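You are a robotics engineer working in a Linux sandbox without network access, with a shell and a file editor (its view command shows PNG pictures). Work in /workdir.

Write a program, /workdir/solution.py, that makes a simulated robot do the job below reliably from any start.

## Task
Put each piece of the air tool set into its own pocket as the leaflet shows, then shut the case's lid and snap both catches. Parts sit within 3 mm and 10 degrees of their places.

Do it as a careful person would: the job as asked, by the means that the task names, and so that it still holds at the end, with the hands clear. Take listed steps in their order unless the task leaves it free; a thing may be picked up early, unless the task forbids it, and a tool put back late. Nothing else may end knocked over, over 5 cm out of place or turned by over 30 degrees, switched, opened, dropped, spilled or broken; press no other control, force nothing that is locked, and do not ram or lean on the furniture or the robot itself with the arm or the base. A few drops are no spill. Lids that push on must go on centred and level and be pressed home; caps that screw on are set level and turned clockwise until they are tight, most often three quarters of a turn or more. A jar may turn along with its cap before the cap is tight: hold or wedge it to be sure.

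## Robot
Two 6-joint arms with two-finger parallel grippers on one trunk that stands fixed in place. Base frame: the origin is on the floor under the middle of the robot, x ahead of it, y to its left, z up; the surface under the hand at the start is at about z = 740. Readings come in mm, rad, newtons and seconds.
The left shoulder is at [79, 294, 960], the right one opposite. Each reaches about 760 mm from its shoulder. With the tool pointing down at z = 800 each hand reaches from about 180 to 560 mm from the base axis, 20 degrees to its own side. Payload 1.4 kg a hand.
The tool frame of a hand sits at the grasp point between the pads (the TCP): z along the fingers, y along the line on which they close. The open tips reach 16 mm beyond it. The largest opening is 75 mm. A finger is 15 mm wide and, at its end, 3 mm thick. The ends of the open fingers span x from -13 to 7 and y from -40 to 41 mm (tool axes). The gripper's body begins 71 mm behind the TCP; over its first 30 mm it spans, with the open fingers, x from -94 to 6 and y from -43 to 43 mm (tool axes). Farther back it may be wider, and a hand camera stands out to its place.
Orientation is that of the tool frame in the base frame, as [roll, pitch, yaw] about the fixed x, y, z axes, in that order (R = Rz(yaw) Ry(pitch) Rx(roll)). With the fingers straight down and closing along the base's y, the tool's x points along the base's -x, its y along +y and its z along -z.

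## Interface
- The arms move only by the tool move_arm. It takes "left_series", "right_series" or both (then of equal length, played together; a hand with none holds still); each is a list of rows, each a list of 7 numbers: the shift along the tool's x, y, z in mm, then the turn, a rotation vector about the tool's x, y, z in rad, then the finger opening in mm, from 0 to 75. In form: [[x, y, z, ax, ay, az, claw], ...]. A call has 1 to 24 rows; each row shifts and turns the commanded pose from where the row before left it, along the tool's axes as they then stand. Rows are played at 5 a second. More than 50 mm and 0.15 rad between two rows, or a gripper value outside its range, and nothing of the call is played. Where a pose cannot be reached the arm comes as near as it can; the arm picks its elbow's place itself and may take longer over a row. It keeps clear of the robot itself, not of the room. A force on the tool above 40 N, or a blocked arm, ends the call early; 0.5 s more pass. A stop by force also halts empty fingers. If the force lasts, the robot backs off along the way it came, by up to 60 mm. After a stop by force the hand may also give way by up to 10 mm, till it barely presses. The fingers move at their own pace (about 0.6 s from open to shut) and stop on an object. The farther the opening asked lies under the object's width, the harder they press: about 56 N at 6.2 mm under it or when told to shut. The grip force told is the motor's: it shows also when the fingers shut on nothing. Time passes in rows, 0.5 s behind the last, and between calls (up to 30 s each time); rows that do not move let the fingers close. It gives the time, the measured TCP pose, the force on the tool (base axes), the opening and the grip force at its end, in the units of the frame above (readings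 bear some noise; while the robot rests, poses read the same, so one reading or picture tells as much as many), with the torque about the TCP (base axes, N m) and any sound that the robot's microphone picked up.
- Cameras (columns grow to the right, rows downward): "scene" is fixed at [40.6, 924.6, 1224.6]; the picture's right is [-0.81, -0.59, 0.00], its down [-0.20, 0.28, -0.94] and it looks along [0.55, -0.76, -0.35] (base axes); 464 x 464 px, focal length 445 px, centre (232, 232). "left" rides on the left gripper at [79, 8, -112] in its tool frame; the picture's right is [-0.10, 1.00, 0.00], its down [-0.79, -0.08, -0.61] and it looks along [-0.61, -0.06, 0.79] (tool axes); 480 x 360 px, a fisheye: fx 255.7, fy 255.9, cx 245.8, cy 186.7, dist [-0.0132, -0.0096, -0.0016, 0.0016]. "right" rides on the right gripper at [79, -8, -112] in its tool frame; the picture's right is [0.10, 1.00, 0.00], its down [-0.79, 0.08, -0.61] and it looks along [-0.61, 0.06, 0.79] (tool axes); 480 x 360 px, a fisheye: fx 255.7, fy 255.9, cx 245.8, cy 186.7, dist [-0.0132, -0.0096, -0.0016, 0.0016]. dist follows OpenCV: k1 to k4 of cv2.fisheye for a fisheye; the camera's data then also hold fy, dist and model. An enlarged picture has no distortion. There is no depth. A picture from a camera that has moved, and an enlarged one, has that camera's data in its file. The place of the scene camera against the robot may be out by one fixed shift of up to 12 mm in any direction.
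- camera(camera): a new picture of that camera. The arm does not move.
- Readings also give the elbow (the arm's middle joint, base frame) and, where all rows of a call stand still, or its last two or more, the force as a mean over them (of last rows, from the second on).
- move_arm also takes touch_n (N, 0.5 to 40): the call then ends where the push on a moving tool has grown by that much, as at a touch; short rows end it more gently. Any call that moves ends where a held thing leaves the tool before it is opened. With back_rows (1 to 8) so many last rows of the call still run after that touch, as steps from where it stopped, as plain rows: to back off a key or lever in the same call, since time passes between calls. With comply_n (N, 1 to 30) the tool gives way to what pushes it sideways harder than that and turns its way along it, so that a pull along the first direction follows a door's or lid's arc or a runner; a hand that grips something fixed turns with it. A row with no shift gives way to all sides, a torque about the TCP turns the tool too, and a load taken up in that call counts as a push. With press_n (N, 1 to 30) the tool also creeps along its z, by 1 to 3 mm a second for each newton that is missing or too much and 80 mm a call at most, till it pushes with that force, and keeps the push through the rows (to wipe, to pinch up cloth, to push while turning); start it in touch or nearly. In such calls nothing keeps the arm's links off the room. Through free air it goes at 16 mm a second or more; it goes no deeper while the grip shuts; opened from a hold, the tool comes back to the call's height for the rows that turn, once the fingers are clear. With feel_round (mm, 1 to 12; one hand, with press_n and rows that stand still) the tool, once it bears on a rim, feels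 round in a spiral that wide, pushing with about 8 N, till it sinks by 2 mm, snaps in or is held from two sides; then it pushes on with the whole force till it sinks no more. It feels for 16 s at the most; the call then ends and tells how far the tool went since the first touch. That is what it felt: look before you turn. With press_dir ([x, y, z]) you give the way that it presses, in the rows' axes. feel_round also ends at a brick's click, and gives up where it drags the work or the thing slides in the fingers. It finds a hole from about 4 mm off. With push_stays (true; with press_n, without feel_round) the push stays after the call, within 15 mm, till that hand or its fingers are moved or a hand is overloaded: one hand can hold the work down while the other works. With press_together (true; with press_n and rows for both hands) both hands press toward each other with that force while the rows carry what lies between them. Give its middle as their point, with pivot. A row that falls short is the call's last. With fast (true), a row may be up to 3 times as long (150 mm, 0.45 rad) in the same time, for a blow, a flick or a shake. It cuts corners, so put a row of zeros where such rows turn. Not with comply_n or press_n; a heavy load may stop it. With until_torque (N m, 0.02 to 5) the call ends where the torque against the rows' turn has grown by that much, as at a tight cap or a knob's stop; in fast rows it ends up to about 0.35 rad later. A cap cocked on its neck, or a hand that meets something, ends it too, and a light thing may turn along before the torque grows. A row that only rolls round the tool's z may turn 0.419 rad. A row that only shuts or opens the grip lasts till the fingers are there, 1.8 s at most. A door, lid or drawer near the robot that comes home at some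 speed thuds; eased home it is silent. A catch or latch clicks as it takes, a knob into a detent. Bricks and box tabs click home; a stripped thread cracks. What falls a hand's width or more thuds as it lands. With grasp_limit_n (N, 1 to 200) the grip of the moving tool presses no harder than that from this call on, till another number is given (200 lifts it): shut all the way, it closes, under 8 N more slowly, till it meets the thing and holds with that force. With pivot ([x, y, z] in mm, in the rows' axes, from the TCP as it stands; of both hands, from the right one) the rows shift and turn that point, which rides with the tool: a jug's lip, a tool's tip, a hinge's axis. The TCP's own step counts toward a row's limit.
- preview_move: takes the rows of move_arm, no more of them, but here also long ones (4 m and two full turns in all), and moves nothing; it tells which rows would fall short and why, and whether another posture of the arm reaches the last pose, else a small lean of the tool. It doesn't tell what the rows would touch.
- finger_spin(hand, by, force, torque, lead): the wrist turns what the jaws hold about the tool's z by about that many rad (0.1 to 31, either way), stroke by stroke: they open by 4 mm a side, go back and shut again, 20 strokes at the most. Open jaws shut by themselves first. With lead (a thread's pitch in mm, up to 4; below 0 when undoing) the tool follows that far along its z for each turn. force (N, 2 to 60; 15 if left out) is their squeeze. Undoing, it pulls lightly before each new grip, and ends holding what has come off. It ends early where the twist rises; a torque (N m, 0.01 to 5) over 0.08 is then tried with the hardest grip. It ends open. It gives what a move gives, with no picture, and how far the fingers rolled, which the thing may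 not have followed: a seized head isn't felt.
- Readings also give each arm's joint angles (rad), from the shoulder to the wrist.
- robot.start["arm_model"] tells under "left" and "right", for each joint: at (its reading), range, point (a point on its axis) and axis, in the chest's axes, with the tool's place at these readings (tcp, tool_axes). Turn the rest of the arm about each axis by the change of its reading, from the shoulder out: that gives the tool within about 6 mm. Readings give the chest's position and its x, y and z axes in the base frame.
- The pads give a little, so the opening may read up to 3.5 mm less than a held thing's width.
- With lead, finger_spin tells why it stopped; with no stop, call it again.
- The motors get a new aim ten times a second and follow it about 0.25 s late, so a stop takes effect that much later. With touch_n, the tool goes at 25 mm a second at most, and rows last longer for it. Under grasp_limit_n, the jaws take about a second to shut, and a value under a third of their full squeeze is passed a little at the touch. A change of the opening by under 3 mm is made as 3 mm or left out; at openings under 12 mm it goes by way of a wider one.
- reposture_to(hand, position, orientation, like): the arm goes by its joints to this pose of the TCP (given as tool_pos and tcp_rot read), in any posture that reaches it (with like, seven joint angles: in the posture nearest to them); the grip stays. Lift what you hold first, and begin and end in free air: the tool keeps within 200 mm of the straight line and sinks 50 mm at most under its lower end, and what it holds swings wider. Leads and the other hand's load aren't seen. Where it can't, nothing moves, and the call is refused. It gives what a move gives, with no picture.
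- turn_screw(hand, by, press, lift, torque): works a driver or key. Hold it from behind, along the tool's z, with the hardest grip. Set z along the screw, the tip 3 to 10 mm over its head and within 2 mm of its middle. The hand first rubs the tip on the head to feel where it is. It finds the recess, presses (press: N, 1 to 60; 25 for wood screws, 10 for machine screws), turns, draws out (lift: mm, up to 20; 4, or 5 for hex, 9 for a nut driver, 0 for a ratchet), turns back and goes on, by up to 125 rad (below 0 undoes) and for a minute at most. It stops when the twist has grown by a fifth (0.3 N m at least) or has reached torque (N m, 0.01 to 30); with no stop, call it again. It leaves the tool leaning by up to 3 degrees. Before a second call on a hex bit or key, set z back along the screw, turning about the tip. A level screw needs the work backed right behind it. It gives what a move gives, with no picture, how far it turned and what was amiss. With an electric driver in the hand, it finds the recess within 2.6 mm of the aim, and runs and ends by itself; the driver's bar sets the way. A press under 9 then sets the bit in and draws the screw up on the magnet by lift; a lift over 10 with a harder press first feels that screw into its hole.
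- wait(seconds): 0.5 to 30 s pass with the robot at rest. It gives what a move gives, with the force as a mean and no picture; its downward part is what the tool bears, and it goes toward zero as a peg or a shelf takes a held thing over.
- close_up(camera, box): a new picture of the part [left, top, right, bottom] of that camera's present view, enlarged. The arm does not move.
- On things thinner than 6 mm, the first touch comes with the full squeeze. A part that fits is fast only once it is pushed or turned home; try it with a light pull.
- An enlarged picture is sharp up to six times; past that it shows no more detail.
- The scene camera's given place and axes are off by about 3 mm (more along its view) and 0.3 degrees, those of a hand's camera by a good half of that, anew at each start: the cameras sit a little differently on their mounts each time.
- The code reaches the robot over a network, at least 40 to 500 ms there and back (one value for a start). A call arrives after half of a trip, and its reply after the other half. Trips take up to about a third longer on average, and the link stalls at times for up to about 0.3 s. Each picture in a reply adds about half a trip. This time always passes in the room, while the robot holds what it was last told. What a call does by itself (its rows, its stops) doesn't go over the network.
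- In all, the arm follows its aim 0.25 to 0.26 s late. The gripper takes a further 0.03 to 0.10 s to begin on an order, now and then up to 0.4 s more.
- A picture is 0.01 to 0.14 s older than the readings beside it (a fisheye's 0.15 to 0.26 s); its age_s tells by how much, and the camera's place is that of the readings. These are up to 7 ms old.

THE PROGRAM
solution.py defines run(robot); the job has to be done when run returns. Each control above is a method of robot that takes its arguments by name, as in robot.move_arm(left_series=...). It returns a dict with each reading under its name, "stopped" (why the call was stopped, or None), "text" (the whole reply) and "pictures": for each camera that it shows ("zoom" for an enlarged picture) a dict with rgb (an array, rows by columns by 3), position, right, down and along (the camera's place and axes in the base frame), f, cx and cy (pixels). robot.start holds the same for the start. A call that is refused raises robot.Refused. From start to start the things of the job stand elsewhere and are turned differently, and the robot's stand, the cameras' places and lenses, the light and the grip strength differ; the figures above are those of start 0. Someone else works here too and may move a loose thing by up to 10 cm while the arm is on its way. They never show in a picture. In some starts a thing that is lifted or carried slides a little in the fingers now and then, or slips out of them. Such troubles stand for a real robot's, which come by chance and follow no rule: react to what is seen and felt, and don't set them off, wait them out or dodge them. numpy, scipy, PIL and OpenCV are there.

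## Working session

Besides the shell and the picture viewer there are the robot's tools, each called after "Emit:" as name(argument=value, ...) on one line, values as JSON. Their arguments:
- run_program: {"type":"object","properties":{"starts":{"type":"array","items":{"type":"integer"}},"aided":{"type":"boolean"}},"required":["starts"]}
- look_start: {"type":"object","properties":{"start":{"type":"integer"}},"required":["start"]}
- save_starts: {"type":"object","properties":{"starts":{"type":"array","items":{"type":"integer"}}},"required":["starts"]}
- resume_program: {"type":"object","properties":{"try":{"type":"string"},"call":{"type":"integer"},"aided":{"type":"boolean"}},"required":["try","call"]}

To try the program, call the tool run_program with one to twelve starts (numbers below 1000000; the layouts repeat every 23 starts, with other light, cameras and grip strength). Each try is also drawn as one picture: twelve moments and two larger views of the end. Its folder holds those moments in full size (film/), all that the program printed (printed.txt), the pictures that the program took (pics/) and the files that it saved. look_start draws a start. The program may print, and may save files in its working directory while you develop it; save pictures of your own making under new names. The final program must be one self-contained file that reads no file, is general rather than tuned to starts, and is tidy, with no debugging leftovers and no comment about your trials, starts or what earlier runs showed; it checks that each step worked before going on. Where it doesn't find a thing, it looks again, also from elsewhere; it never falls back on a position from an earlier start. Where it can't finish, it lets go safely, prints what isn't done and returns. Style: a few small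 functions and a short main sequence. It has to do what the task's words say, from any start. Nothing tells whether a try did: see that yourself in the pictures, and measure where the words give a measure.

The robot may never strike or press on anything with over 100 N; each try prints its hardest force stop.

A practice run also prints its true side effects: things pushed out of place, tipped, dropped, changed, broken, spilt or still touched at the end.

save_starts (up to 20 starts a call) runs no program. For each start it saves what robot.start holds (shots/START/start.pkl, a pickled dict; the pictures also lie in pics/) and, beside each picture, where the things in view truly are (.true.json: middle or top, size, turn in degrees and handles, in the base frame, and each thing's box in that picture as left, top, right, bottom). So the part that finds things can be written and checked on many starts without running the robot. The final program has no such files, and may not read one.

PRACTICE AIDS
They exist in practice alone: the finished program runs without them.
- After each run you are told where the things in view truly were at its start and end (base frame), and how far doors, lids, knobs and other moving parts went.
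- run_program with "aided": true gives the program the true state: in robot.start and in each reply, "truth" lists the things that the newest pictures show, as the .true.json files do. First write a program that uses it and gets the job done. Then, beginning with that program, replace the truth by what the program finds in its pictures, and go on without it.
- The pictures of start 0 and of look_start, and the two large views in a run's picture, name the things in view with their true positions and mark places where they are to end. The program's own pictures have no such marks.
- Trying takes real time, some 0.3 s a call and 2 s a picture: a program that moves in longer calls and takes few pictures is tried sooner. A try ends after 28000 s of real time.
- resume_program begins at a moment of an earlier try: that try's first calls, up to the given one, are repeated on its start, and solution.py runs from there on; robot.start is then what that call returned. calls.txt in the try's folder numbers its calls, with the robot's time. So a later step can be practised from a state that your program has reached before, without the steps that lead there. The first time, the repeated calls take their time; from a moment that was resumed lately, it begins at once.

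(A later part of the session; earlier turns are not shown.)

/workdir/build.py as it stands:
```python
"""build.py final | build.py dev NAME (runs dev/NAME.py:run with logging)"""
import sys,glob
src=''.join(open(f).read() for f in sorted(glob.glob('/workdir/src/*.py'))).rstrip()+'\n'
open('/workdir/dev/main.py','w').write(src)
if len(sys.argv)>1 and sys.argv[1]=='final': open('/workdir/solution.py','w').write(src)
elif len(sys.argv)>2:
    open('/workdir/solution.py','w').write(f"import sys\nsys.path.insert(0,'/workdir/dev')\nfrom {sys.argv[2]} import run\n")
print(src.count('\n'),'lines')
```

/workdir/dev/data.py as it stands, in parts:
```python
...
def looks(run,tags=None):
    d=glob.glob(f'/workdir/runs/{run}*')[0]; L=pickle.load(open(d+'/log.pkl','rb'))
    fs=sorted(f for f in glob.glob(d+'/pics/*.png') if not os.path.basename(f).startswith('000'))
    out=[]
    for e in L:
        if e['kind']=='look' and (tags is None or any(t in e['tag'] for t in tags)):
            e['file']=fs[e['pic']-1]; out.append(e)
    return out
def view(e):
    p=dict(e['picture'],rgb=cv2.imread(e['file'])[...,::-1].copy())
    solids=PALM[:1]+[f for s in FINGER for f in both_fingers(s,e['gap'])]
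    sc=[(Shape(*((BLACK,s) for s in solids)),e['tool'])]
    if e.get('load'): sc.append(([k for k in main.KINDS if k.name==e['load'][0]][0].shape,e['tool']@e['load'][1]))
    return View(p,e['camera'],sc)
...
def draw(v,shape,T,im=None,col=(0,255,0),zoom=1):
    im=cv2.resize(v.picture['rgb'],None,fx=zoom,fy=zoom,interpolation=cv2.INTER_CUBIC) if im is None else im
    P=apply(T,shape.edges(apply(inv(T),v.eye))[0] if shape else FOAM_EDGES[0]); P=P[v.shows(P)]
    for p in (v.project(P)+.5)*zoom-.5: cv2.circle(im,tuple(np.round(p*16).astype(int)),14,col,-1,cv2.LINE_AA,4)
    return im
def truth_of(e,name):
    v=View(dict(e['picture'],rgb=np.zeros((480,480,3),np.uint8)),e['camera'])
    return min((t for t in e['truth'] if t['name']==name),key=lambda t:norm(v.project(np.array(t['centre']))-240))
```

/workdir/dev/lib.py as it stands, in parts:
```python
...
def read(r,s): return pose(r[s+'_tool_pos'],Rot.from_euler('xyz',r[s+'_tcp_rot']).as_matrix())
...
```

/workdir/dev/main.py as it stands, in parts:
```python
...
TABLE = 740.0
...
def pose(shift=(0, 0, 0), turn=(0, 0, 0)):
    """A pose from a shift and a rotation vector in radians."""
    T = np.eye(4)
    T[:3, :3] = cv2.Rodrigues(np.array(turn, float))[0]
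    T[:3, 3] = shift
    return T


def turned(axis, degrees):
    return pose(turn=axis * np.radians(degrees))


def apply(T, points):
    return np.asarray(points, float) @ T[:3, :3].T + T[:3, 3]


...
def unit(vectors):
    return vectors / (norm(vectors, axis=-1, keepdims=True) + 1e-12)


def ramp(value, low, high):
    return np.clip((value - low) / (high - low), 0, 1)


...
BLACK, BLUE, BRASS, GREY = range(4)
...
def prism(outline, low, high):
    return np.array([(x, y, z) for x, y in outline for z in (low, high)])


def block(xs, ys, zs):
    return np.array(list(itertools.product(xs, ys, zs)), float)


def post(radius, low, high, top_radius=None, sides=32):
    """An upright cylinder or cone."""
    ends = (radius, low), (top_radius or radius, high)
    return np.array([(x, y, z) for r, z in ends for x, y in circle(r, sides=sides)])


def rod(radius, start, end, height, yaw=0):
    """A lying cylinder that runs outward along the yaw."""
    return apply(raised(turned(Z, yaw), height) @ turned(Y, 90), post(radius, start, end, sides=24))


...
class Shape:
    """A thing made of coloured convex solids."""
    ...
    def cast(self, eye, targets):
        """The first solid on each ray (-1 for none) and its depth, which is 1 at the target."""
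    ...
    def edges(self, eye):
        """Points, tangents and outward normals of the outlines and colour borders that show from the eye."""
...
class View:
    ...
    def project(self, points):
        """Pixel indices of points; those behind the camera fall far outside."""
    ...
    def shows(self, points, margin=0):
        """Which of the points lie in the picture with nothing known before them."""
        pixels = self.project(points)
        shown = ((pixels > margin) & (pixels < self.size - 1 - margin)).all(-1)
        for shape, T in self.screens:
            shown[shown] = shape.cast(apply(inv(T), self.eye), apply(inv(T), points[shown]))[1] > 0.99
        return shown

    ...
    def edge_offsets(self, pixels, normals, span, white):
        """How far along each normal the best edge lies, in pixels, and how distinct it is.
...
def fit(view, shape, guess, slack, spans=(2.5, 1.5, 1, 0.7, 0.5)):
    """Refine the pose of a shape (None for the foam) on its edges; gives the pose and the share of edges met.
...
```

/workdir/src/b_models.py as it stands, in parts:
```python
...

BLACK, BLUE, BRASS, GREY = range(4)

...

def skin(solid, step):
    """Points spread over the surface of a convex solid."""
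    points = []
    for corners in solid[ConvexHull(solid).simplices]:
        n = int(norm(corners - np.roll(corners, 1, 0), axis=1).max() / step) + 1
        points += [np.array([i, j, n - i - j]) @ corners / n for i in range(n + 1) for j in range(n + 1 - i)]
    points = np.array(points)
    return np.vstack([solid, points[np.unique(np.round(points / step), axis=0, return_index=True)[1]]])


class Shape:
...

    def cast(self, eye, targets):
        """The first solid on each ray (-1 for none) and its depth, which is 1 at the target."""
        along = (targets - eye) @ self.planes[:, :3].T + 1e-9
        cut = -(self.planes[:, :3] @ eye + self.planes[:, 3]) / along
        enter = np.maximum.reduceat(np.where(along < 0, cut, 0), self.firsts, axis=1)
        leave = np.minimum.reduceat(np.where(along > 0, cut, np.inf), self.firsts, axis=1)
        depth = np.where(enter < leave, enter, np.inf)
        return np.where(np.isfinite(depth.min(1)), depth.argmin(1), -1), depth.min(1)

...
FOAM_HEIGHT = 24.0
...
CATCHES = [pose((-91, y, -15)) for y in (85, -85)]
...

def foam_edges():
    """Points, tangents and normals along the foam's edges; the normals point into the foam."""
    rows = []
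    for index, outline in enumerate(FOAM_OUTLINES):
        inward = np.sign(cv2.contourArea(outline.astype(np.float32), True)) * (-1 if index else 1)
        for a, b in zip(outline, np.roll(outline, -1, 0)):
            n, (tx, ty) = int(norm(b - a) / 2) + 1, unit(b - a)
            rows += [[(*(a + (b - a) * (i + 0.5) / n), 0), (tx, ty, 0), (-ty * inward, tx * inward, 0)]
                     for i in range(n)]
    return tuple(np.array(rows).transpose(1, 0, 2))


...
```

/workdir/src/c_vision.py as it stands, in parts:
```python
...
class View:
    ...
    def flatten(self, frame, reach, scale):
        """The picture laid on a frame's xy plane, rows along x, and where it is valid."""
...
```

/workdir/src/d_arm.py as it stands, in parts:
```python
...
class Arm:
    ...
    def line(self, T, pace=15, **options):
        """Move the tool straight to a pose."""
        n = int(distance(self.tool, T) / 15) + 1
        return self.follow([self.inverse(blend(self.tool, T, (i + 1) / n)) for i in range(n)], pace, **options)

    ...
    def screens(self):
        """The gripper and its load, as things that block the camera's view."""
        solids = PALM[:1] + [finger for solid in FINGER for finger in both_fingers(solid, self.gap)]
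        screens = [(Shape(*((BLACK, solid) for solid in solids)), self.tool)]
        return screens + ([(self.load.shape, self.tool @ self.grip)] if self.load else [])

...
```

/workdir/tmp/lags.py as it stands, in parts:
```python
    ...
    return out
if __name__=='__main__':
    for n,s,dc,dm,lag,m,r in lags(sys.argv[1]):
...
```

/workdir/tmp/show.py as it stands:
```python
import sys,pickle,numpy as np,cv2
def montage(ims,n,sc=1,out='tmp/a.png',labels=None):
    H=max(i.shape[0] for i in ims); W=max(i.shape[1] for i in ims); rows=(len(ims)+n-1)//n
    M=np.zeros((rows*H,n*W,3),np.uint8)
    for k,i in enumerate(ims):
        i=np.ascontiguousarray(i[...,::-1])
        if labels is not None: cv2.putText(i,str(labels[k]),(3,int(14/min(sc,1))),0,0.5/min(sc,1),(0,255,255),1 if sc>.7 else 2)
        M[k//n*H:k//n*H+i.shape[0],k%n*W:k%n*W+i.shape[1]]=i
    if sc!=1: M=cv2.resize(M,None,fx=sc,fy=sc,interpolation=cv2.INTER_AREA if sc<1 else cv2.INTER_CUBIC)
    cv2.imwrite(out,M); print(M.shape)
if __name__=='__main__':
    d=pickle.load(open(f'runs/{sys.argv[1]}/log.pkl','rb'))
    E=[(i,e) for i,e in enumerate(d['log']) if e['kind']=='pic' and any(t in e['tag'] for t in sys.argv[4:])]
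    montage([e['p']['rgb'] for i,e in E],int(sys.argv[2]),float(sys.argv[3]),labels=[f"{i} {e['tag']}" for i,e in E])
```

View /workdir/tmp/a.png

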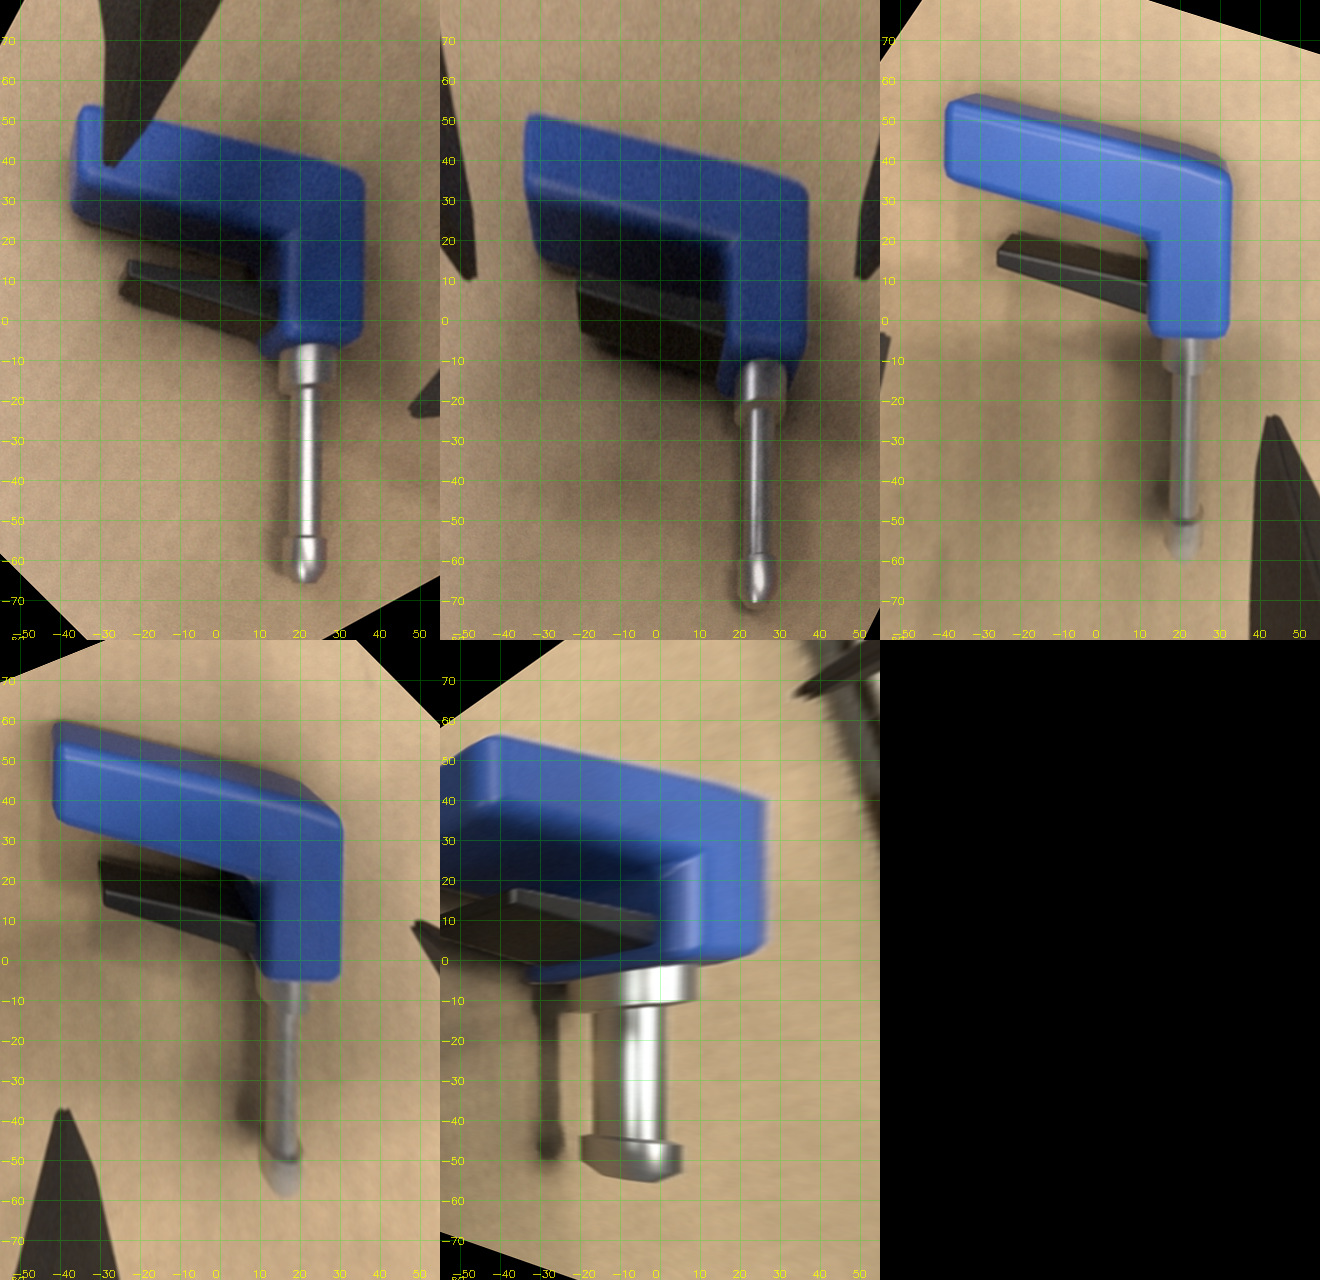

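```bash
cd /workdir && cat > dev/shapefit.py <<'E'
from data import *
BALL=unit(np.array([d for d in itertools.product((-1,0,1),repeat=3) if any(d)],float))
def rounded(s,r):
    p=(s[:,None]+r*BALL).reshape(-1,3); return p[ConvexHull(p).vertices]
def conn(p,yaws):
    out=[(BLACK,rounded(block((-p['c'],p['c']),(-p['c'],p['c']),(8.25-p['c'],8.25+p['c'])),p['cr']))]
    for y in yaws: out+=[(BLACK,rod(p['r'],p['s'],p['l'],8.25,y)),(BLUE,rod(5.8,p['l'],p['a'],8.25,y)),(BLUE,rod(p['rc'],p['a'],24,8.25,y)),(BLACK,rod(p['b'],24,24.05,8.25,y))]
    return out
CP=dict(c=6,cr=2,r=8.25,s=5,l=20.3,a=21.3,rc=7.75,b=4)
hexa=lambda r,a,b,t=None: post(r,a,b,t,6)
M={
'tee':(CP,lambda p:conn(p,(90,-90,180)),(-8,0)),'elbow':(CP,lambda p:conn(p,(-90,180)),(-8,-8)),'straight':(CP,lambda p:conn(p,(90,-90)),(0,0)),
'chuck':(dict(r1=9,a=38.5,rt=6,r2=9,b=36),lambda p:[(BRASS,rod(p['r1'],p['a'],54.5,9,90)),(GREY,rod(p['rt'],-p['b'],p['a'],9,90)),(BLACK,rod(p['r2'],p['b'],54.5,9,-90))],(0,0)),
'gun':(dict(w=8.7,rr=2,y1=38.5,hx=-60,h0=41.5,h1=57.5,h2=21.5,h3=40.5,tx=-50,t0=16,t1=20.5,t2=4,t3=11,tz=7,c=6.5,cl=10,r=4,b=5.2,b0=51,b1=59,b2=63,b3=3),
  lambda p:[(BLUE,rounded(block((-p['w'],p['w']),(p['rr'],p['y1']),(p['rr'],22-p['rr'])),p['rr'])),
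  (BLUE,rounded(prism([(p['hx'],p['h0']),(p['hx'],p['h1']),(0,p['h2']+3),(0,p['h3'])],p['rr'],22-p['rr']),p['rr'])),
  (BLACK,prism([(p['tx'],p['t0']),(p['tx']+1,p['t1']),(-10.5,p['t2']),(-10.5,p['t3'])],11-p['tz'],11+p['tz'])),
  (GREY,rod(p['c'],0,p['cl'],11,-90)),(GREY,rod(p['r'],p['cl'],p['b0'],11,-90)),(GREY,np.vstack([rod(p['b'],p['b0'],p['b1'],11,-90),rod(p['b3'],p['b1'],p['b2'],11,-90)]))],(-25,-3)),
'gauge':(dict(r=25,h=22.5,t=23.6,f=21.8,s=5.75,l=35.5,r2=5,e=46,z=12),lambda p:[(BLACK,np.vstack([post(p['r'],1,p['h']),post(p['t'],0,24)])),(GREY,post(p['f'],24,24.05)),
  (BRASS,block((-p['l'],-24.5),(-p['s'],p['s']),(p['z']-p['s'],p['z']+p['s']))),(BRASS,rod(p['r2'],p['l'],p['e'],p['z'],180))],(-10.5,0)),
'tape':(dict(t=1.5,w=22.5,h=12.7,H=18),lambda p:[(BRASS,post(24,0,p['t'])),(GREY,post(p['w'],p['t'],p['H']-p['t'])),(BRASS,post(24,p['H']-p['t'],p['H'])),(-1,post(p['h'],p['H'],p['H']+.05))],(0,0)),
'coupler':(dict(r=11.5,a=18,s=12.6,b=42,t=10.5,h=6),lambda p:[(BRASS,post(p['r'],0,p['a'])),(GREY,np.vstack([post(p['s'],p['a'],p['b']),post(p['t'],43,44)])),(BLACK,post(p['h'],44,44.05))],(0,0)),
'reducer':(dict(r=11.9,a=15,t=6.7,h=4,c=1),lambda p:[(BRASS,np.vstack([hexa(p['r'],p['c'],p['a']),hexa(p['r']-1.2,0,p['a']+1.2)])),(BRASS,post(p['t'],p['a'],30)),(BLACK,post(p['h'],30,30.05))],(0,0)),
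'nipple':(dict(r=7.2,a=11,x=9.5,b=20.5,s=6,c=26.5,t=4,g=5.5,z=33.5,h=2.4),lambda p:[(GREY,post(p['r'],0,p['a'])),(GREY,hexa(p['x'],p['a'],p['b'])),(GREY,post(p['s'],p['b'],p['c'])),(GREY,post(p['t'],p['c'],41)),(GREY,np.vstack([post(p['g'],p['z']-.7,p['z']+.7),post(p['t'],p['z']-2.5,p['z']+2.5)])),(BLACK,post(p['h'],41,41.05))],(0,0)),
}
RUNS=('013_start12','013_start16','013_start19')
def init(v,S,T):
    best=None
    for dx,dy in itertools.product((-9,-4.5,0,4.5,9),repeat=2):
        T1,m=fit(v,S,pose((dx,dy,0))@T,(5,5,1,.3,.3,3),(4,2.5,1.2))
        if best is None or m>best[0]: best=(m,T1)
    return best[1]
def solve(names):
    p=dict(M[names[0]][0]); keys=list(p); D=[]
    for name in names:
        for run in RUNS:
            for e in looks(run,[name]):
                t=truth_of(e,e['tag']); v=view(e); T=pose((*t['centre'][:2],740))@turned(Z,t['yaw']+90)@pose((-M[name][2][0],-M[name][2][1],0))
                D.append([name,v,init(v,Shape(*M[name][1](p)),T),0])
    x0=np.array([p[k] for k in keys],float)
    for it in range(3):
        obs=[]
        for d in D:
            name,v,T,_=d; S=Shape(*M[name][1](p)); T,m=fit(v,S,T,(3,3,1.5,.3,.3,3),(1.5,1,.7)); d[2:]=T,m
            eye=apply(inv(T),v.eye); P,Tn,N=S.edges(eye); ok=v.shows(apply(T,P+N),4); P,Tn,N=P[ok],Tn[ok],N[ok]; own=S.cast(eye,P-.25*N)[0]
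            px,a,b=(v.project(apply(T,P+w*.1)) for w in(0,Tn,N)); n=unit(a-px)[:,::-1]*(1,-1); n*=np.sign((n*(b-px)).sum(1))[:,None]; sc=np.median(norm(b-px,axis=1))*10
            off,w=v.edge_offsets(px,n,(1.5,1,.8)[it]*sc,False); k=w>.6; obs.append((px[k]+n[k]*off[k,None],own[k],sc))
        def res(x):
            q=dict(zip(keys,x)); out=[(x[:len(keys)]-x0)*.3]; SS={n:M[n][1](q) for n in names}
            for i,((name,v,T,m),(pts,own,sc)) in enumerate(zip(D,obs)):
                s=x[len(keys)+4*i:][:4]; T=T@pose(s[:3],Z*s[3]/30); out.append([(T[2,3]-740)*.4])
                for k in np.unique(own):
                    h=cv2.convexHull(v.project(apply(T,SS[name][k][1])).astype(np.float32))
                    out.append(np.array([cv2.pointPolygonTest(h,tuple(u),True) for u in pts[own==k]])/sc*(m>.45))
            return np.concatenate(out)
        x=np.r_[[p[k] for k in keys],np.zeros(4*len(D))]
        for _ in range(3):
            r=res(x); J=np.array([(res(x+.03*a)-r)/.03 for a in np.eye(len(x))]).T; w=1/(1+(r/.25)**2); x=x-np.linalg.solve(J.T*w@J+.02*np.eye(len(x)),J.T*w@r)
        p=dict(zip(keys,x))
        for i,d in enumerate(D): s=x[len(keys)+4*i:][:4]; d[2]=d[2]@pose(s[:3],Z*s[3]/30)
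    print(names,{k:round(float(v),2) for k,v in p.items()},'med',np.median(abs(r)).round(2)); print('   met/z',[(round(float(d[3]),2),round(float(d[2][2,3]-740),1)) for d in D])
    return [draw(v,Shape(*M[n][1](p)),T) for n,v,T,m in D]
if __name__=='__main__':
    ims=[]
    for names in (['tee','elbow','straight'],['chuck'],['gun'],['gauge'],['tape'],['coupler'],['reducer'],['nipple']):
        I=solve(names); ims+=I[::max(1,len(I)//3)][:3]
    montage(ims,6,.5)
E
time python3 dev/shapefit.py
```

```text
['tee', 'elbow', 'straight'] {'c': 4.42, 'cr': 3.48, 'r': 8.21, 's': 5.58, 'l': 20.74, 'a': 20.83, 'rc': 7.95, 'b': 3.76} med 0.06
   met/z [(0.92, -3.3), (0.11, 0.0), (0.06, -0.0), (0.97, -4.1), (0.19, -0.0), (0.11, -0.0), (0.96, -0.6), (0.11, -0.0), (0.12, -0.0), (0.94, -1.0), (0.83, -3.8), (0.99, -1.1)]
['chuck'] {'r1': 9.25, 'a': 40.22, 'rt': 6.06, 'r2': 9.16, 'b': 37.0} med 0.1
   met/z [(0.87, -3.9), (0.9, -3.8), (0.92, -2.6)]
['gun'] {'w': 6.89, 'rr': 3.51, 'y1': 39.14, 'hx': -59.33, 'h0': 42.09, 'h1': 56.37, 'h2': 22.98, 'h3': 42.25, 'tx': -49.33, 't0': 16.99, 't1': 21.65, 't2': 5.11, 't3': 13.63, 'tz': 6.91, 'c': 6.82, 'cl': 10.15, 'r': 3.9, 'b': 5.35, 'b0': 50.32, 'b1': 58.31, 'b2': 61.77, 'b3': 2.77} med 0.12
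   met/z [(0.79, -0.1), (0.74, -0.4), (0.75, -0.0), (0.71, 0.5), (0.85, -1.2)]
['gauge'] {'r': 24.24, 'h': 22.23, 't': 23.44, 'f': 21.2, 's': 5.6, 'l': 35.07, 'r2': 4.74, 'e': 45.17, 'z': 8.85} med 0.05
   met/z [(0.97, 3.4)]
['tape'] {'t': 1.29, 'w': 22.0, 'h': 12.37, 'H': 17.96} med 0.03
   met/z [(0.99, 0.2), (0.95, 0.0), (0.94, -2.5)]
['coupler'] {'r': 11.42, 'a': 20.11, 's': 12.78, 'b': 39.59, 't': 10.6, 'h': 5.95} med 0.06
   met/z [(0.79, -2.3), (0.91, -3.4), (0.76, -1.3), (0.78, -0.2), (0.77, -2.2), (0.78, -2.6)]
['reducer'] {'r': 11.95, 'a': 15.6, 't': 6.58, 'h': 3.87, 'c': 0.9} med 0.04
   met/z [(0.96, -0.9), (0.96, 0.3), (0.96, -1.2), (0.96, 0.1), (0.85, 0.3), (0.96, -0.2)]
['nipple'] {'r': 7.17, 'a': 11.14, 'x': 9.48, 'b': 20.71, 's': 6.02, 'c': 26.6, 't': 3.97, 'g': 5.35, 'z': 33.84, 'h': 2.31} med 0.04
   met/z [(0.81, 0.8), (0.68, -4.1), (0.77, 0.2), (0.92, -0.7), (0.77, -0.1), (0.75, -1.4)]
(960, 1440, 3)
real	1m5.567s
user	1m21.509s
sys	0m0.404s
```

View /workdir/tmp/a.png

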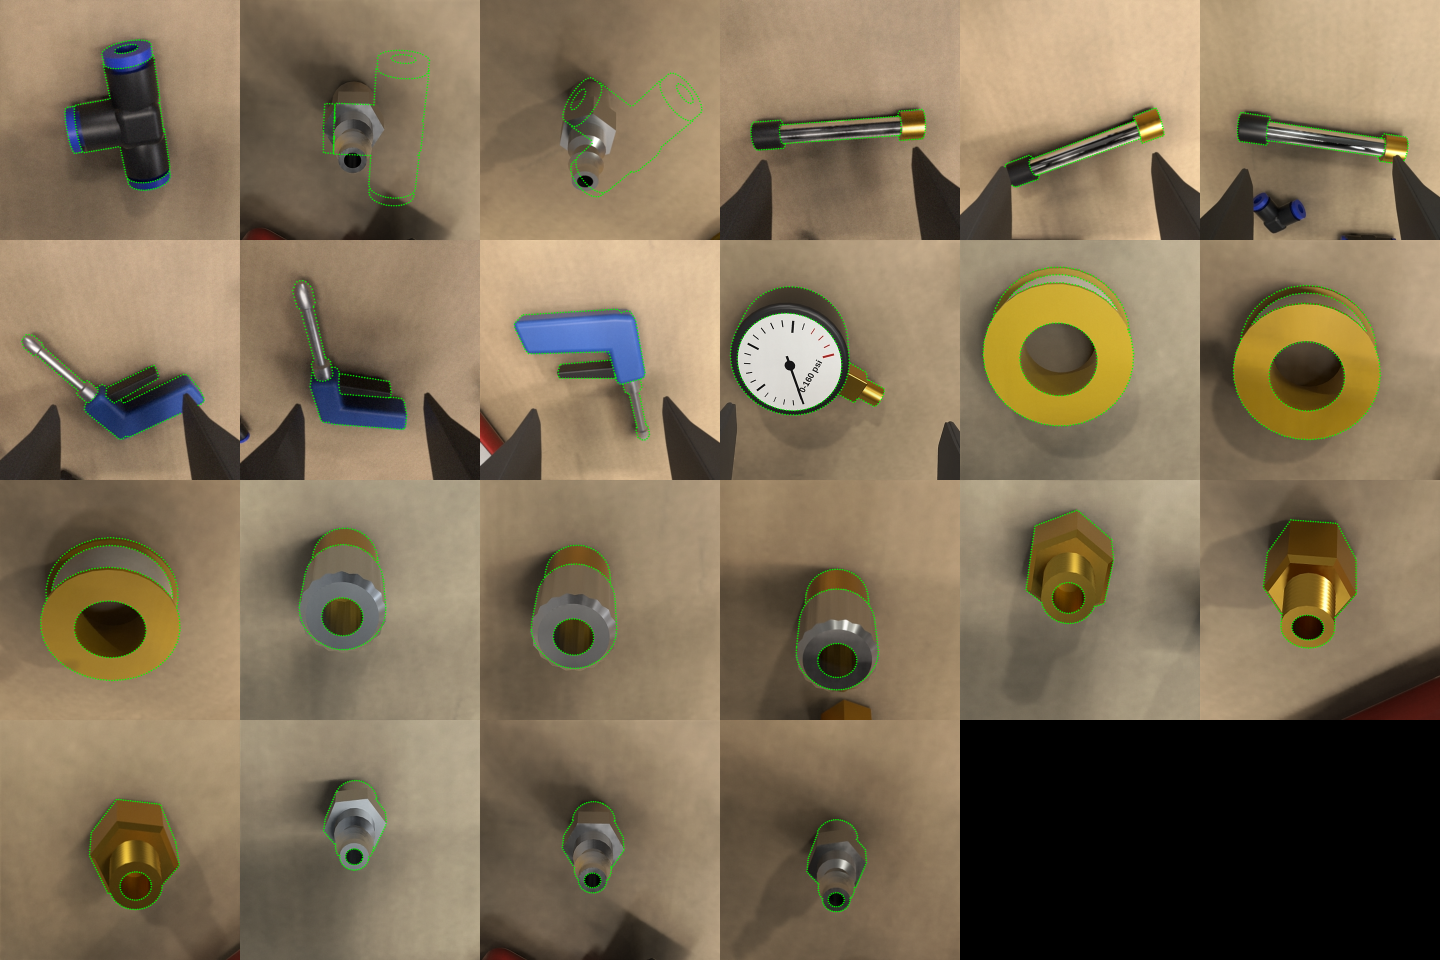

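```bash
cd /workdir && python3 - <<'E'
s=open('src/b_models.py').read()
s=s.replace("BLACK, BLUE, BRASS, GREY = range(4)","BLACK, BLUE, BRASS, GREY, HOLE = range(5)")
s=s.replace('''def skin(solid, step):''','''def rounded(solid, radius):
    """A solid grown by a ball."""
    points = (solid[:, None] + radius * unit(block(*[(-1, 0, 1)] * 3))).reshape(-1, 3)
    return points[ConvexHull(points).vertices]


def skin(solid, step):''')
s=s.replace('''    def cast(self, eye, targets):''','''    def apart(self, points):
        """Roughly how far the nearest of the points lies outside."""
        return np.maximum.reduceat(points @ self.planes[:, :3].T + self.planes[:, 3], self.firsts, axis=1).min()

    def cast(self, eye, targets):''')
s=s.replace('''

def foam_edges():''','''
TRAY = Shape((BLACK, block((-87, 101), (-144, 144), (-FOAM_HEIGHT, 1))),
             *((BLACK, apply(catch, block((-33, 6), (-21, 21), (-9, 24)))) for catch in CATCHES))


def foam_edges():''')
s=s.rstrip()+'''


class Kind:
    """A sort of part. Its frame has the case's axes once it is seated, and the origin level with its underside.

    seats are its places in the case. It looks the same every period degrees (0 if round). A grip is the
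    pinched spot (x, y), the jaws' heading and the width; the fingertips go down to tip_height.
    """

    def __init__(self, name, seats, depth, period, tip_height, grips, *pieces):
        self.name, self.period, self.tip_height, self.grips, self.depth = name, period, tip_height, grips, depth
        self.seats = [pose((*seat, -depth)) for seat in seats]
        self.shape = Shape(*pieces)
        self.radius = norm(self.shape.high - self.shape.low) / 2
        self.skin = np.vstack([skin(solid, 9)[::3] for solid in self.shape.solids])
        blocks = self.shape.solids if self.radius > 50 else [self.shape.points]
        self.boxes = [(solid.min(0), solid.max(0)) for solid in blocks]


def connector(*yaws):
    pieces = [(BLACK, rounded(block((-4.4, 4.4), (-4.4, 4.4), (3.85, 12.65)), 3.5))]
    for yaw in yaws:
        pieces += [(BLACK, rod(8.2, 5.5, 20.8, 8.25, yaw)), (BLUE, rod(7.95, 20.8, 24, 8.25, yaw)),
                   (HOLE, rod(3.75, 24, 24.05, 8.25, yaw))]
    return pieces


def all_round(width, step):
    return [(0, 0, yaw, width) for yaw in range(0, 180, step)]


# In the leaflet's order.
KINDS = [
    Kind('straight connector', [(-29.65, 98.2)], 8, 180, 5, [(0, 0, 0, 16.4), (0, 0, 90, 48)], *connector(90, -90)),
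    Kind('elbow connector', [(-17.75, 44.2)], 8, 360, 5, [(-8, 0, 0, 32), (0, -8, 90, 32)], *connector(-90, 180)),
    Kind('tee connector', [(26, 41.25)], 8, 360, 5, [(-8, 0, 0, 32), (0, 0, 90, 48)], *connector(90, -90, 180)),
    Kind('tire chuck', [(-61.55, 72.7)], 8, 360, 4.5, [(0, 0, 0, 12)],
         (BRASS, rod(9.1, 39.8, 54.2, 9, 90)), (GREY, rod(6, -36.8, 39.8, 9, 90)), (BLACK, rod(9.1, 36.8, 54.2, 9, -90))),
    Kind('blow gun', [(56.8, 64.2)], 8, 360, 7, [(-29, 41, 74.5, 23), (0, -7, 0, 13.6)],
         (BLUE, rounded(block((-6.9, 6.9), (3.5, 39.1), (3.5, 18.5)), 3.5)),
         (BLUE, rounded(prism([(-59.3, 42.1), (-59.3, 56.4), (0, 26), (0, 42.2)], 3.5, 18.5), 3.5)),
         (BLACK, prism([(-49.3, 17), (-48.3, 21.6), (-10.5, 5.1), (-10.5, 13.6)], 4.1, 17.9)),
         (GREY, rod(6.8, 0, 10.1, 11, -90)), (GREY, rod(3.9, 10.1, 50.3, 11, -90)),
         (GREY, np.vstack([rod(5.35, 50.3, 58.3, 11, -90), rod(2.8, 58.3, 61.8, 11, -90)]))),
    Kind('steel nipple', [(-24.6, -32.8), (-62.5, -32.8), (-43.6, -1.8)], 8, 60, 11, [(0, 0, 30 + 60 * i, 16.4) for i in range(3)],
         (GREY, post(7.15, 0, 11.1)), (GREY, post(9.5, 11.1, 20.7, sides=6)), (GREY, post(6, 20.7, 26.6)),
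         (GREY, post(4, 26.6, 41)), (GREY, np.vstack([post(5.35, 33.1, 34.5), post(4, 31.3, 36.3)])),
         (BLACK, post(2.3, 41, 41.05))),
    Kind('tape roll', [(45.8, -101.8)], 8, 0, 7, all_round(48, 15),
         (BRASS, post(24, 0, 1.3)), (GREY, post(22, 1.3, 16.7)), (BRASS, post(24, 16.7, 18)), (HOLE, post(12.4, 18, 18.05))),
    Kind('dial gauge', [(45.9, -37.8)], 8, 360, 11, all_round(50, 15),
         (BLACK, np.vstack([post(25, 1, 22.8), post(24.1, 0, 24)])), (GREY, post(21.85, 24, 24.05)),
         (BRASS, block((-36, -24.5), (-5.75, 5.75), (3.5, 15))), (BRASS, rod(4.9, 36, 46.3, 9.2, 180))),
    Kind('hex reducer', [(-11.7, -71.85), (-58.5, -71.85)], 8, 60, 7, [(0, 0, 30 + 60 * i, 20.6) for i in range(3)],
         (BRASS, np.vstack([post(11.95, 0.9, 15.6, sides=6), post(10.75, 0, 16.8, sides=6)])),
         (BRASS, post(6.6, 15.6, 30)), (BLACK, post(3.85, 30, 30.05))),
    Kind('quick coupler', [(-11.7, -111.9), (-58.5, -111.9)], 12, 0, 22, all_round(25.4, 15),
         (BRASS, post(11.35, 0, 20)), (GREY, np.vstack([post(12.7, 20, 40), post(10.5, 43, 44)])),
         (HOLE, post(5.9, 44, 44.05)))]


@dataclass(eq=False)
class Part:
    kind: Kind
    pose: np.ndarray = None     # None while its place is unknown
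    seat: np.ndarray = None     # its pose in the case's frame, once it is packed

    @property
    def middle(self):
        return apply(self.pose, self.kind.shape.middle)

'''
open('src/b_models.py','w').write(s)
s=open('src/d_arm.py').read()
s=s.replace("self.load.shape","self.load.kind.shape")
open('src/d_arm.py','w').write(s)
s=open('src/c_vision.py').read()
s=s.rstrip()+'''


# ---------------------------------------------------------------- telling the parts from the table

SCALE = 1.3     # pixels per mm in pictures laid on the table


def table_colour(view):
    pixels = view.rgb[::4, ::4].reshape(-1, 3) + 1
    warm, red = np.log(pixels[:, 0] / pixels[:, 2]), np.log(pixels[:, 0] / pixels[:, 1])
    wooden = (warm > 0.15) & (warm < 0.8) & (red < 0.35) & (pixels[:, 0] > 70)
    return np.median(pixels[wooden] if wooden.sum() > 200 else pixels, 0)


def colour_maps(image, wood):
    """How black, blue, brassy and grey each pixel is, against the table's colour."""
    level = np.log((image + 8) / (wood + 8))
    warm = level[..., 0] - level[..., 2]
    blue, brass = ramp(-warm, 0.7, 1.1), ramp(warm, 0.2, 0.5)
    black = ramp(-level.mean(2), 0.65, 1) * (1 - blue) * (1 - brass)
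    return np.dstack([black, blue, brass, ramp(-warm, 0.12, 0.28) * (1 - blue) * (1 - black)]).astype(np.float32)


def edge_map(image, full):
    """Edges as vectors at twice their angle, of length 1 from the contrast full on."""
    gx, gy = (cv2.Sobel(image, cv2.CV_32F, *order) / 8 for order in ((1, 0), (0, 1)))
    doubled = np.dstack([np.sum(gx * gx - gy * gy, 2), np.sum(2 * gx * gy, 2)])
    size = norm(doubled, axis=2, keepdims=True) + 1e-9
    return doubled / size * ramp(np.sqrt(size), full / 4, full)


def stamp(shape, T, eye):
    """Templates of a posed shape as seen on the table's plane: for colours, for edges, and their corner in mm."""
    solids = [apply(T, shape.solids[i]) for i in range(len(shape.solids))]
    flats = [(eye + (s - eye) * (eye[2] - TABLE) / (eye[2] - s[:, 2:]))[:, :2] for s in solids]
    corner = np.vstack(flats).min(0) - 7
    labels = np.full(((np.vstack(flats).max(0) + 7 - corner) * SCALE).astype(int), -1, np.int16)
    for i in np.argsort([-norm(solid.mean(0) - eye) for solid in solids]):
        loop = cv2.convexHull(np.round((flats[i] - corner)[:, ::-1] * SCALE * 8).astype(np.int32))
        cv2.fillConvexPoly(labels, loop, int(shape.colours[i]), shift=3)
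    layers = (labels[..., None] == np.arange(5)).astype(np.float32)
    edges = edge_map(cv2.GaussianBlur(layers, (0, 0), 0.7), 0.3)
    grown = [cv2.dilate((labels >= 0).astype(np.uint8), np.ones((size, size))) for size in (5, 13)]
    rim = (grown[1] - grown[0])[..., None] / np.float32(np.sum(grown[1] - grown[0]))
    areas = np.sqrt(layers[..., :4].sum((0, 1)))
    return layers[..., :4] / (areas * areas.sum() + 1) - rim, edges / np.sum(edges ** 2), corner


def best_match(kind, stances, colours, edges, corner, eye):
    """The best (score, pose) of a kind in maps whose first pixel lies at corner."""
    middle = pose((*(corner + np.array(colours.shape[:2]) / 2 / SCALE), TABLE))
    pad = int(SCALE * kind.radius) + 25
    colours, edges = (np.pad(m, ((pad, pad), (pad, pad), (0, 0))) for m in (colours, edges))
    best = (0, None)
    for stance, period in stances:
        for yaw in np.arange(0, period or 1, min(20, 600 / kind.radius)):
            T = middle @ turned(Z, yaw) @ stance
            colour_stamp, edge_stamp, start = stamp(kind.shape, T, eye)
            if (np.array(edge_stamp.shape[:2]) < edges.shape[:2]).all():
                scores = (cv2.matchTemplate(colours, colour_stamp, cv2.TM_CCORR)
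                          + cv2.matchTemplate(edges, edge_stamp, cv2.TM_CCORR)) / 2
                _, score, _, (col, row) = cv2.minMaxLoc(scores)
                if score > best[0]:
                    best = score, pose((*(corner + (np.array([row, col]) - pad) / SCALE - start), 0)) @ T
    return best


def candidates(view, centre, reach, kinds):
    """Where in a square of the table each kind may lie, as (score, kind, pose, view)."""
    image, seen = view.flatten(pose((*centre[:2], TABLE)), (reach, reach), SCALE)
    colours = colour_maps(image, table_colour(view)) * seen[..., None]
    edges = edge_map(np.log(image + 15), 0.1) * seen[..., None]
    busy = cv2.blur(np.maximum(norm(edges, axis=2), colours.sum(2)), (5, 5)) > 0.45
    _, labels, stats, _ = cv2.connectedComponentsWithStats(cv2.dilate(busy.astype(np.uint8), np.ones((7, 7))))
    found = []
    for index, (left, top, width, height, area) in enumerate(stats):
        if index == 0 or area < 150 * SCALE ** 2:
            continue
        window = np.s_[top:top + height, left:left + width]
        amounts = colours[labels == index].sum(0) / SCALE ** 2
        corner = centre[:2] + (np.array([top, left]) - int(reach * SCALE)) / SCALE
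        for kind in kinds:
            if (amounts >= kind.least_colours).all() and np.hypot(width, height) > 1.2 * kind.radius * SCALE:
                score, T = best_match(kind, [(pose(), kind.period)], colours[window], edges[window], corner, view.eye)
                if score > 0.25:
                    found.append((score, kind, T, view))
    return found

'''
open('src/c_vision.py','w').write(s)
s=open('src/b_models.py').read()
s=s.replace('''        self.boxes = [(solid.min(0), solid.max(0)) for solid in blocks]
''','''        self.boxes = [(solid.min(0), solid.max(0)) for solid in blocks]
        sizes = np.array([np.prod(np.sort(np.ptp(solid, axis=0))[1:]) for solid in self.shape.solids])
        self.least_colours = np.array([sizes[self.shape.colours == c].sum() for c in range(4)]) * (0.15, 0.1, 0.1, 0) - 10
''')
open('src/b_models.py','w').write(s)
E
python3 build.py && cat > dev/det.py <<'E'
from data import *
import time
NM={'tape roll':'thread tape roll'}
for run in sys.argv[1:]:
    site,_=pickle.load(open(glob.glob(f'/workdir/runs/{run}')[0]+'/ck_cal.pkl','rb')); truth=list(pickle.load(open(f'/workdir/runs/{run}/truth.pkl','rb')).values())
    C=[]; ims=[]; t=time.time()
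    cs=[np.array([x,y*s]) for s in(1,-1) for x in(290,500,710) for y in(110,330,550)]
    for e,c in zip(looks(run,['survey']),cs):
        v=view(e); v.screens.append((TRAY,site.case)); t1=time.time(); cc=candidates(v,c,165,KINDS); C+=cc
        im,seen=v.flatten(pose((*c,740)),(165,165),SCALE); ims.append((im*(.5+.5*seen[...,None])).astype(np.uint8)[::-1,::-1]); 
    print(run,'time',round(time.time()-t,1),len(C))
    for k in KINDS:
        out=[]
        for s,kk,T,v in sorted((c for c in C if c[1] is k),key=lambda c:-c[0])[:len(k.seats)*2+3]:
            m=apply(T,k.shape.middle); tr=min(truth,key=lambda t:norm(m[:2]-t['centre'][:2])); d=norm(m[:2]-tr['centre'][:2]); T2,met=fit(v,k.shape,T,(3,3,3,.5,.5,10))
            out.append(f"{s:.2f}/{met:.2f}:"+(f"OK{d:.0f}" if tr['name']==NM.get(k.name,k.name) and d<25 else tr['name'][:4] if d<70 else f'({m[0]:.0f},{m[1]:.0f})'))
        print(' ',k.name[:8],' '.join(out))
    order=[8,7,6,15,16,17,5,4,3,12,13,14,2,1,0,9,10,11]; montage([ims[i] for i in order],6,.55)
E
python3 dev/det.py 013_start19 013_start16 013_start12
```

```text
844 lines
013_start19 time 152.5 60
  straight 0.68/0.97:OK3 0.63/0.76:OK4 0.60/0.71:tee  0.58/0.80:tee  0.41/0.53:elbo
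  elbow co 0.80/0.88:OK4 0.63/0.87:tee  0.61/0.87:tee  0.34/0.88:tee  0.33/0.50:stra
  tee conn 0.73/0.90:OK4 0.72/0.92:OK4 0.59/0.68:elbo 0.50/0.52:stra 0.45/0.55:stra
  tire chu 0.52/0.69:OK2 0.28/0.43:(286,531) 0.26/0.38:(308,433) 0.25/0.48:(304,-3)
  blow gun 0.73/0.91:OK3
  steel ni 0.56/0.75:OK5 0.54/0.77:OK4 0.53/0.72:OK2 0.47/0.72:OK5 0.44/0.74:OK5 0.33/0.37:quic 0.31/0.43:dial 0.29/0.34:(725,109) 0.28/0.32:hex 
  tape rol 0.81/0.95:OK3 0.78/0.97:OK4 0.66/0.98:OK4
  dial gau 0.55/0.69:OK10
  hex redu 0.86/0.78:OK4 0.86/0.87:OK6 0.86/0.83:OK5 0.82/0.79:OK7 0.80/0.95:OK6 0.35/0.48:quic 0.32/0.56:quic
  quick co 0.66/0.92:OK7 0.59/0.74:OK7 0.49/0.82:OK5 0.36/0.81:OK8 0.34/0.38:hex  0.33/0.36:hex  0.33/0.47:hex 
(708, 1416, 3)
013_start16 time 128.2 44
  straight 0.60/0.91:OK9 0.53/0.85:tee  0.52/0.80:tee  0.46/0.67:tee 
  elbow co 0.65/0.67:tee  0.64/0.79:tee  0.54/0.81:tee  0.33/0.58:stra
  tee conn 0.66/0.87:OK8 0.58/0.80:OK8 0.56/0.66:OK9 0.41/0.65:stra
  tire chu 0.51/0.60:OK7 0.28/0.34:(804,-3)
  blow gun 0.74/0.81:OK6 0.59/0.80:OK6
  steel ni 0.67/0.88:OK6 0.58/0.77:OK7 0.54/0.82:OK6 0.48/0.74:OK11 0.42/0.19:(816,-11) 0.36/0.28:(810,473) 0.34/0.32:(807,362) 0.33/0.50:quic 0.32/0.45:quic
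  tape rol 0.83/0.96:OK7
  dial gau 0.90/0.87:OK13
  hex redu 0.85/0.89:OK9 0.80/0.96:OK9 0.80/0.99:OK9 0.79/0.97:OK10 0.29/0.51:quic 0.26/0.68:quic
  quick co 0.64/0.85:OK9 0.62/0.84:OK9 0.60/0.69:OK8 0.52/0.89:OK9 0.47/0.75:OK9 0.30/0.37:hex  0.26/0.24:hex 
(708, 1416, 3)
013_start12 time 140.6 46
  straight 0.67/0.69:OK17 0.66/0.87:tee  0.37/0.40:elbo 0.33/0.34:elbo 0.26/0.60:blow
  elbow co 0.77/0.82:OK14 0.73/0.55:OK13 0.64/0.81:tee  0.47/0.49:stra
  tee conn 0.75/0.90:OK3 0.52/0.42:elbo 0.49/0.38:elbo 0.45/0.42:stra
  tire chu 0.60/0.84:OK8 0.59/0.71:OK8 0.44/0.74:OK8
  blow gun 0.74/0.79:OK7 0.63/0.69:OK7
  steel ni 0.55/0.77:OK16 0.54/0.80:OK15 0.50/0.76:OK14 0.49/0.75:OK9 0.32/0.72:OK16 0.31/0.50:(833,119) 0.28/0.57:hex  0.27/0.30:quic 0.27/0.37:tire
  tape rol 0.73/0.81:OK9 0.39/0.99:OK11
  dial gau 0.64/0.52:OK21
  hex redu 0.82/0.99:OK11 0.82/0.97:OK9 0.79/0.95:OK8 0.34/0.31:thre 0.28/0.37:thre
  quick co 0.65/0.83:OK10 0.65/0.88:OK11 0.62/0.74:OK10 0.30/0.31:hex  0.27/0.31:hex  0.25/0.33:hex 
(708, 1416, 3)
```

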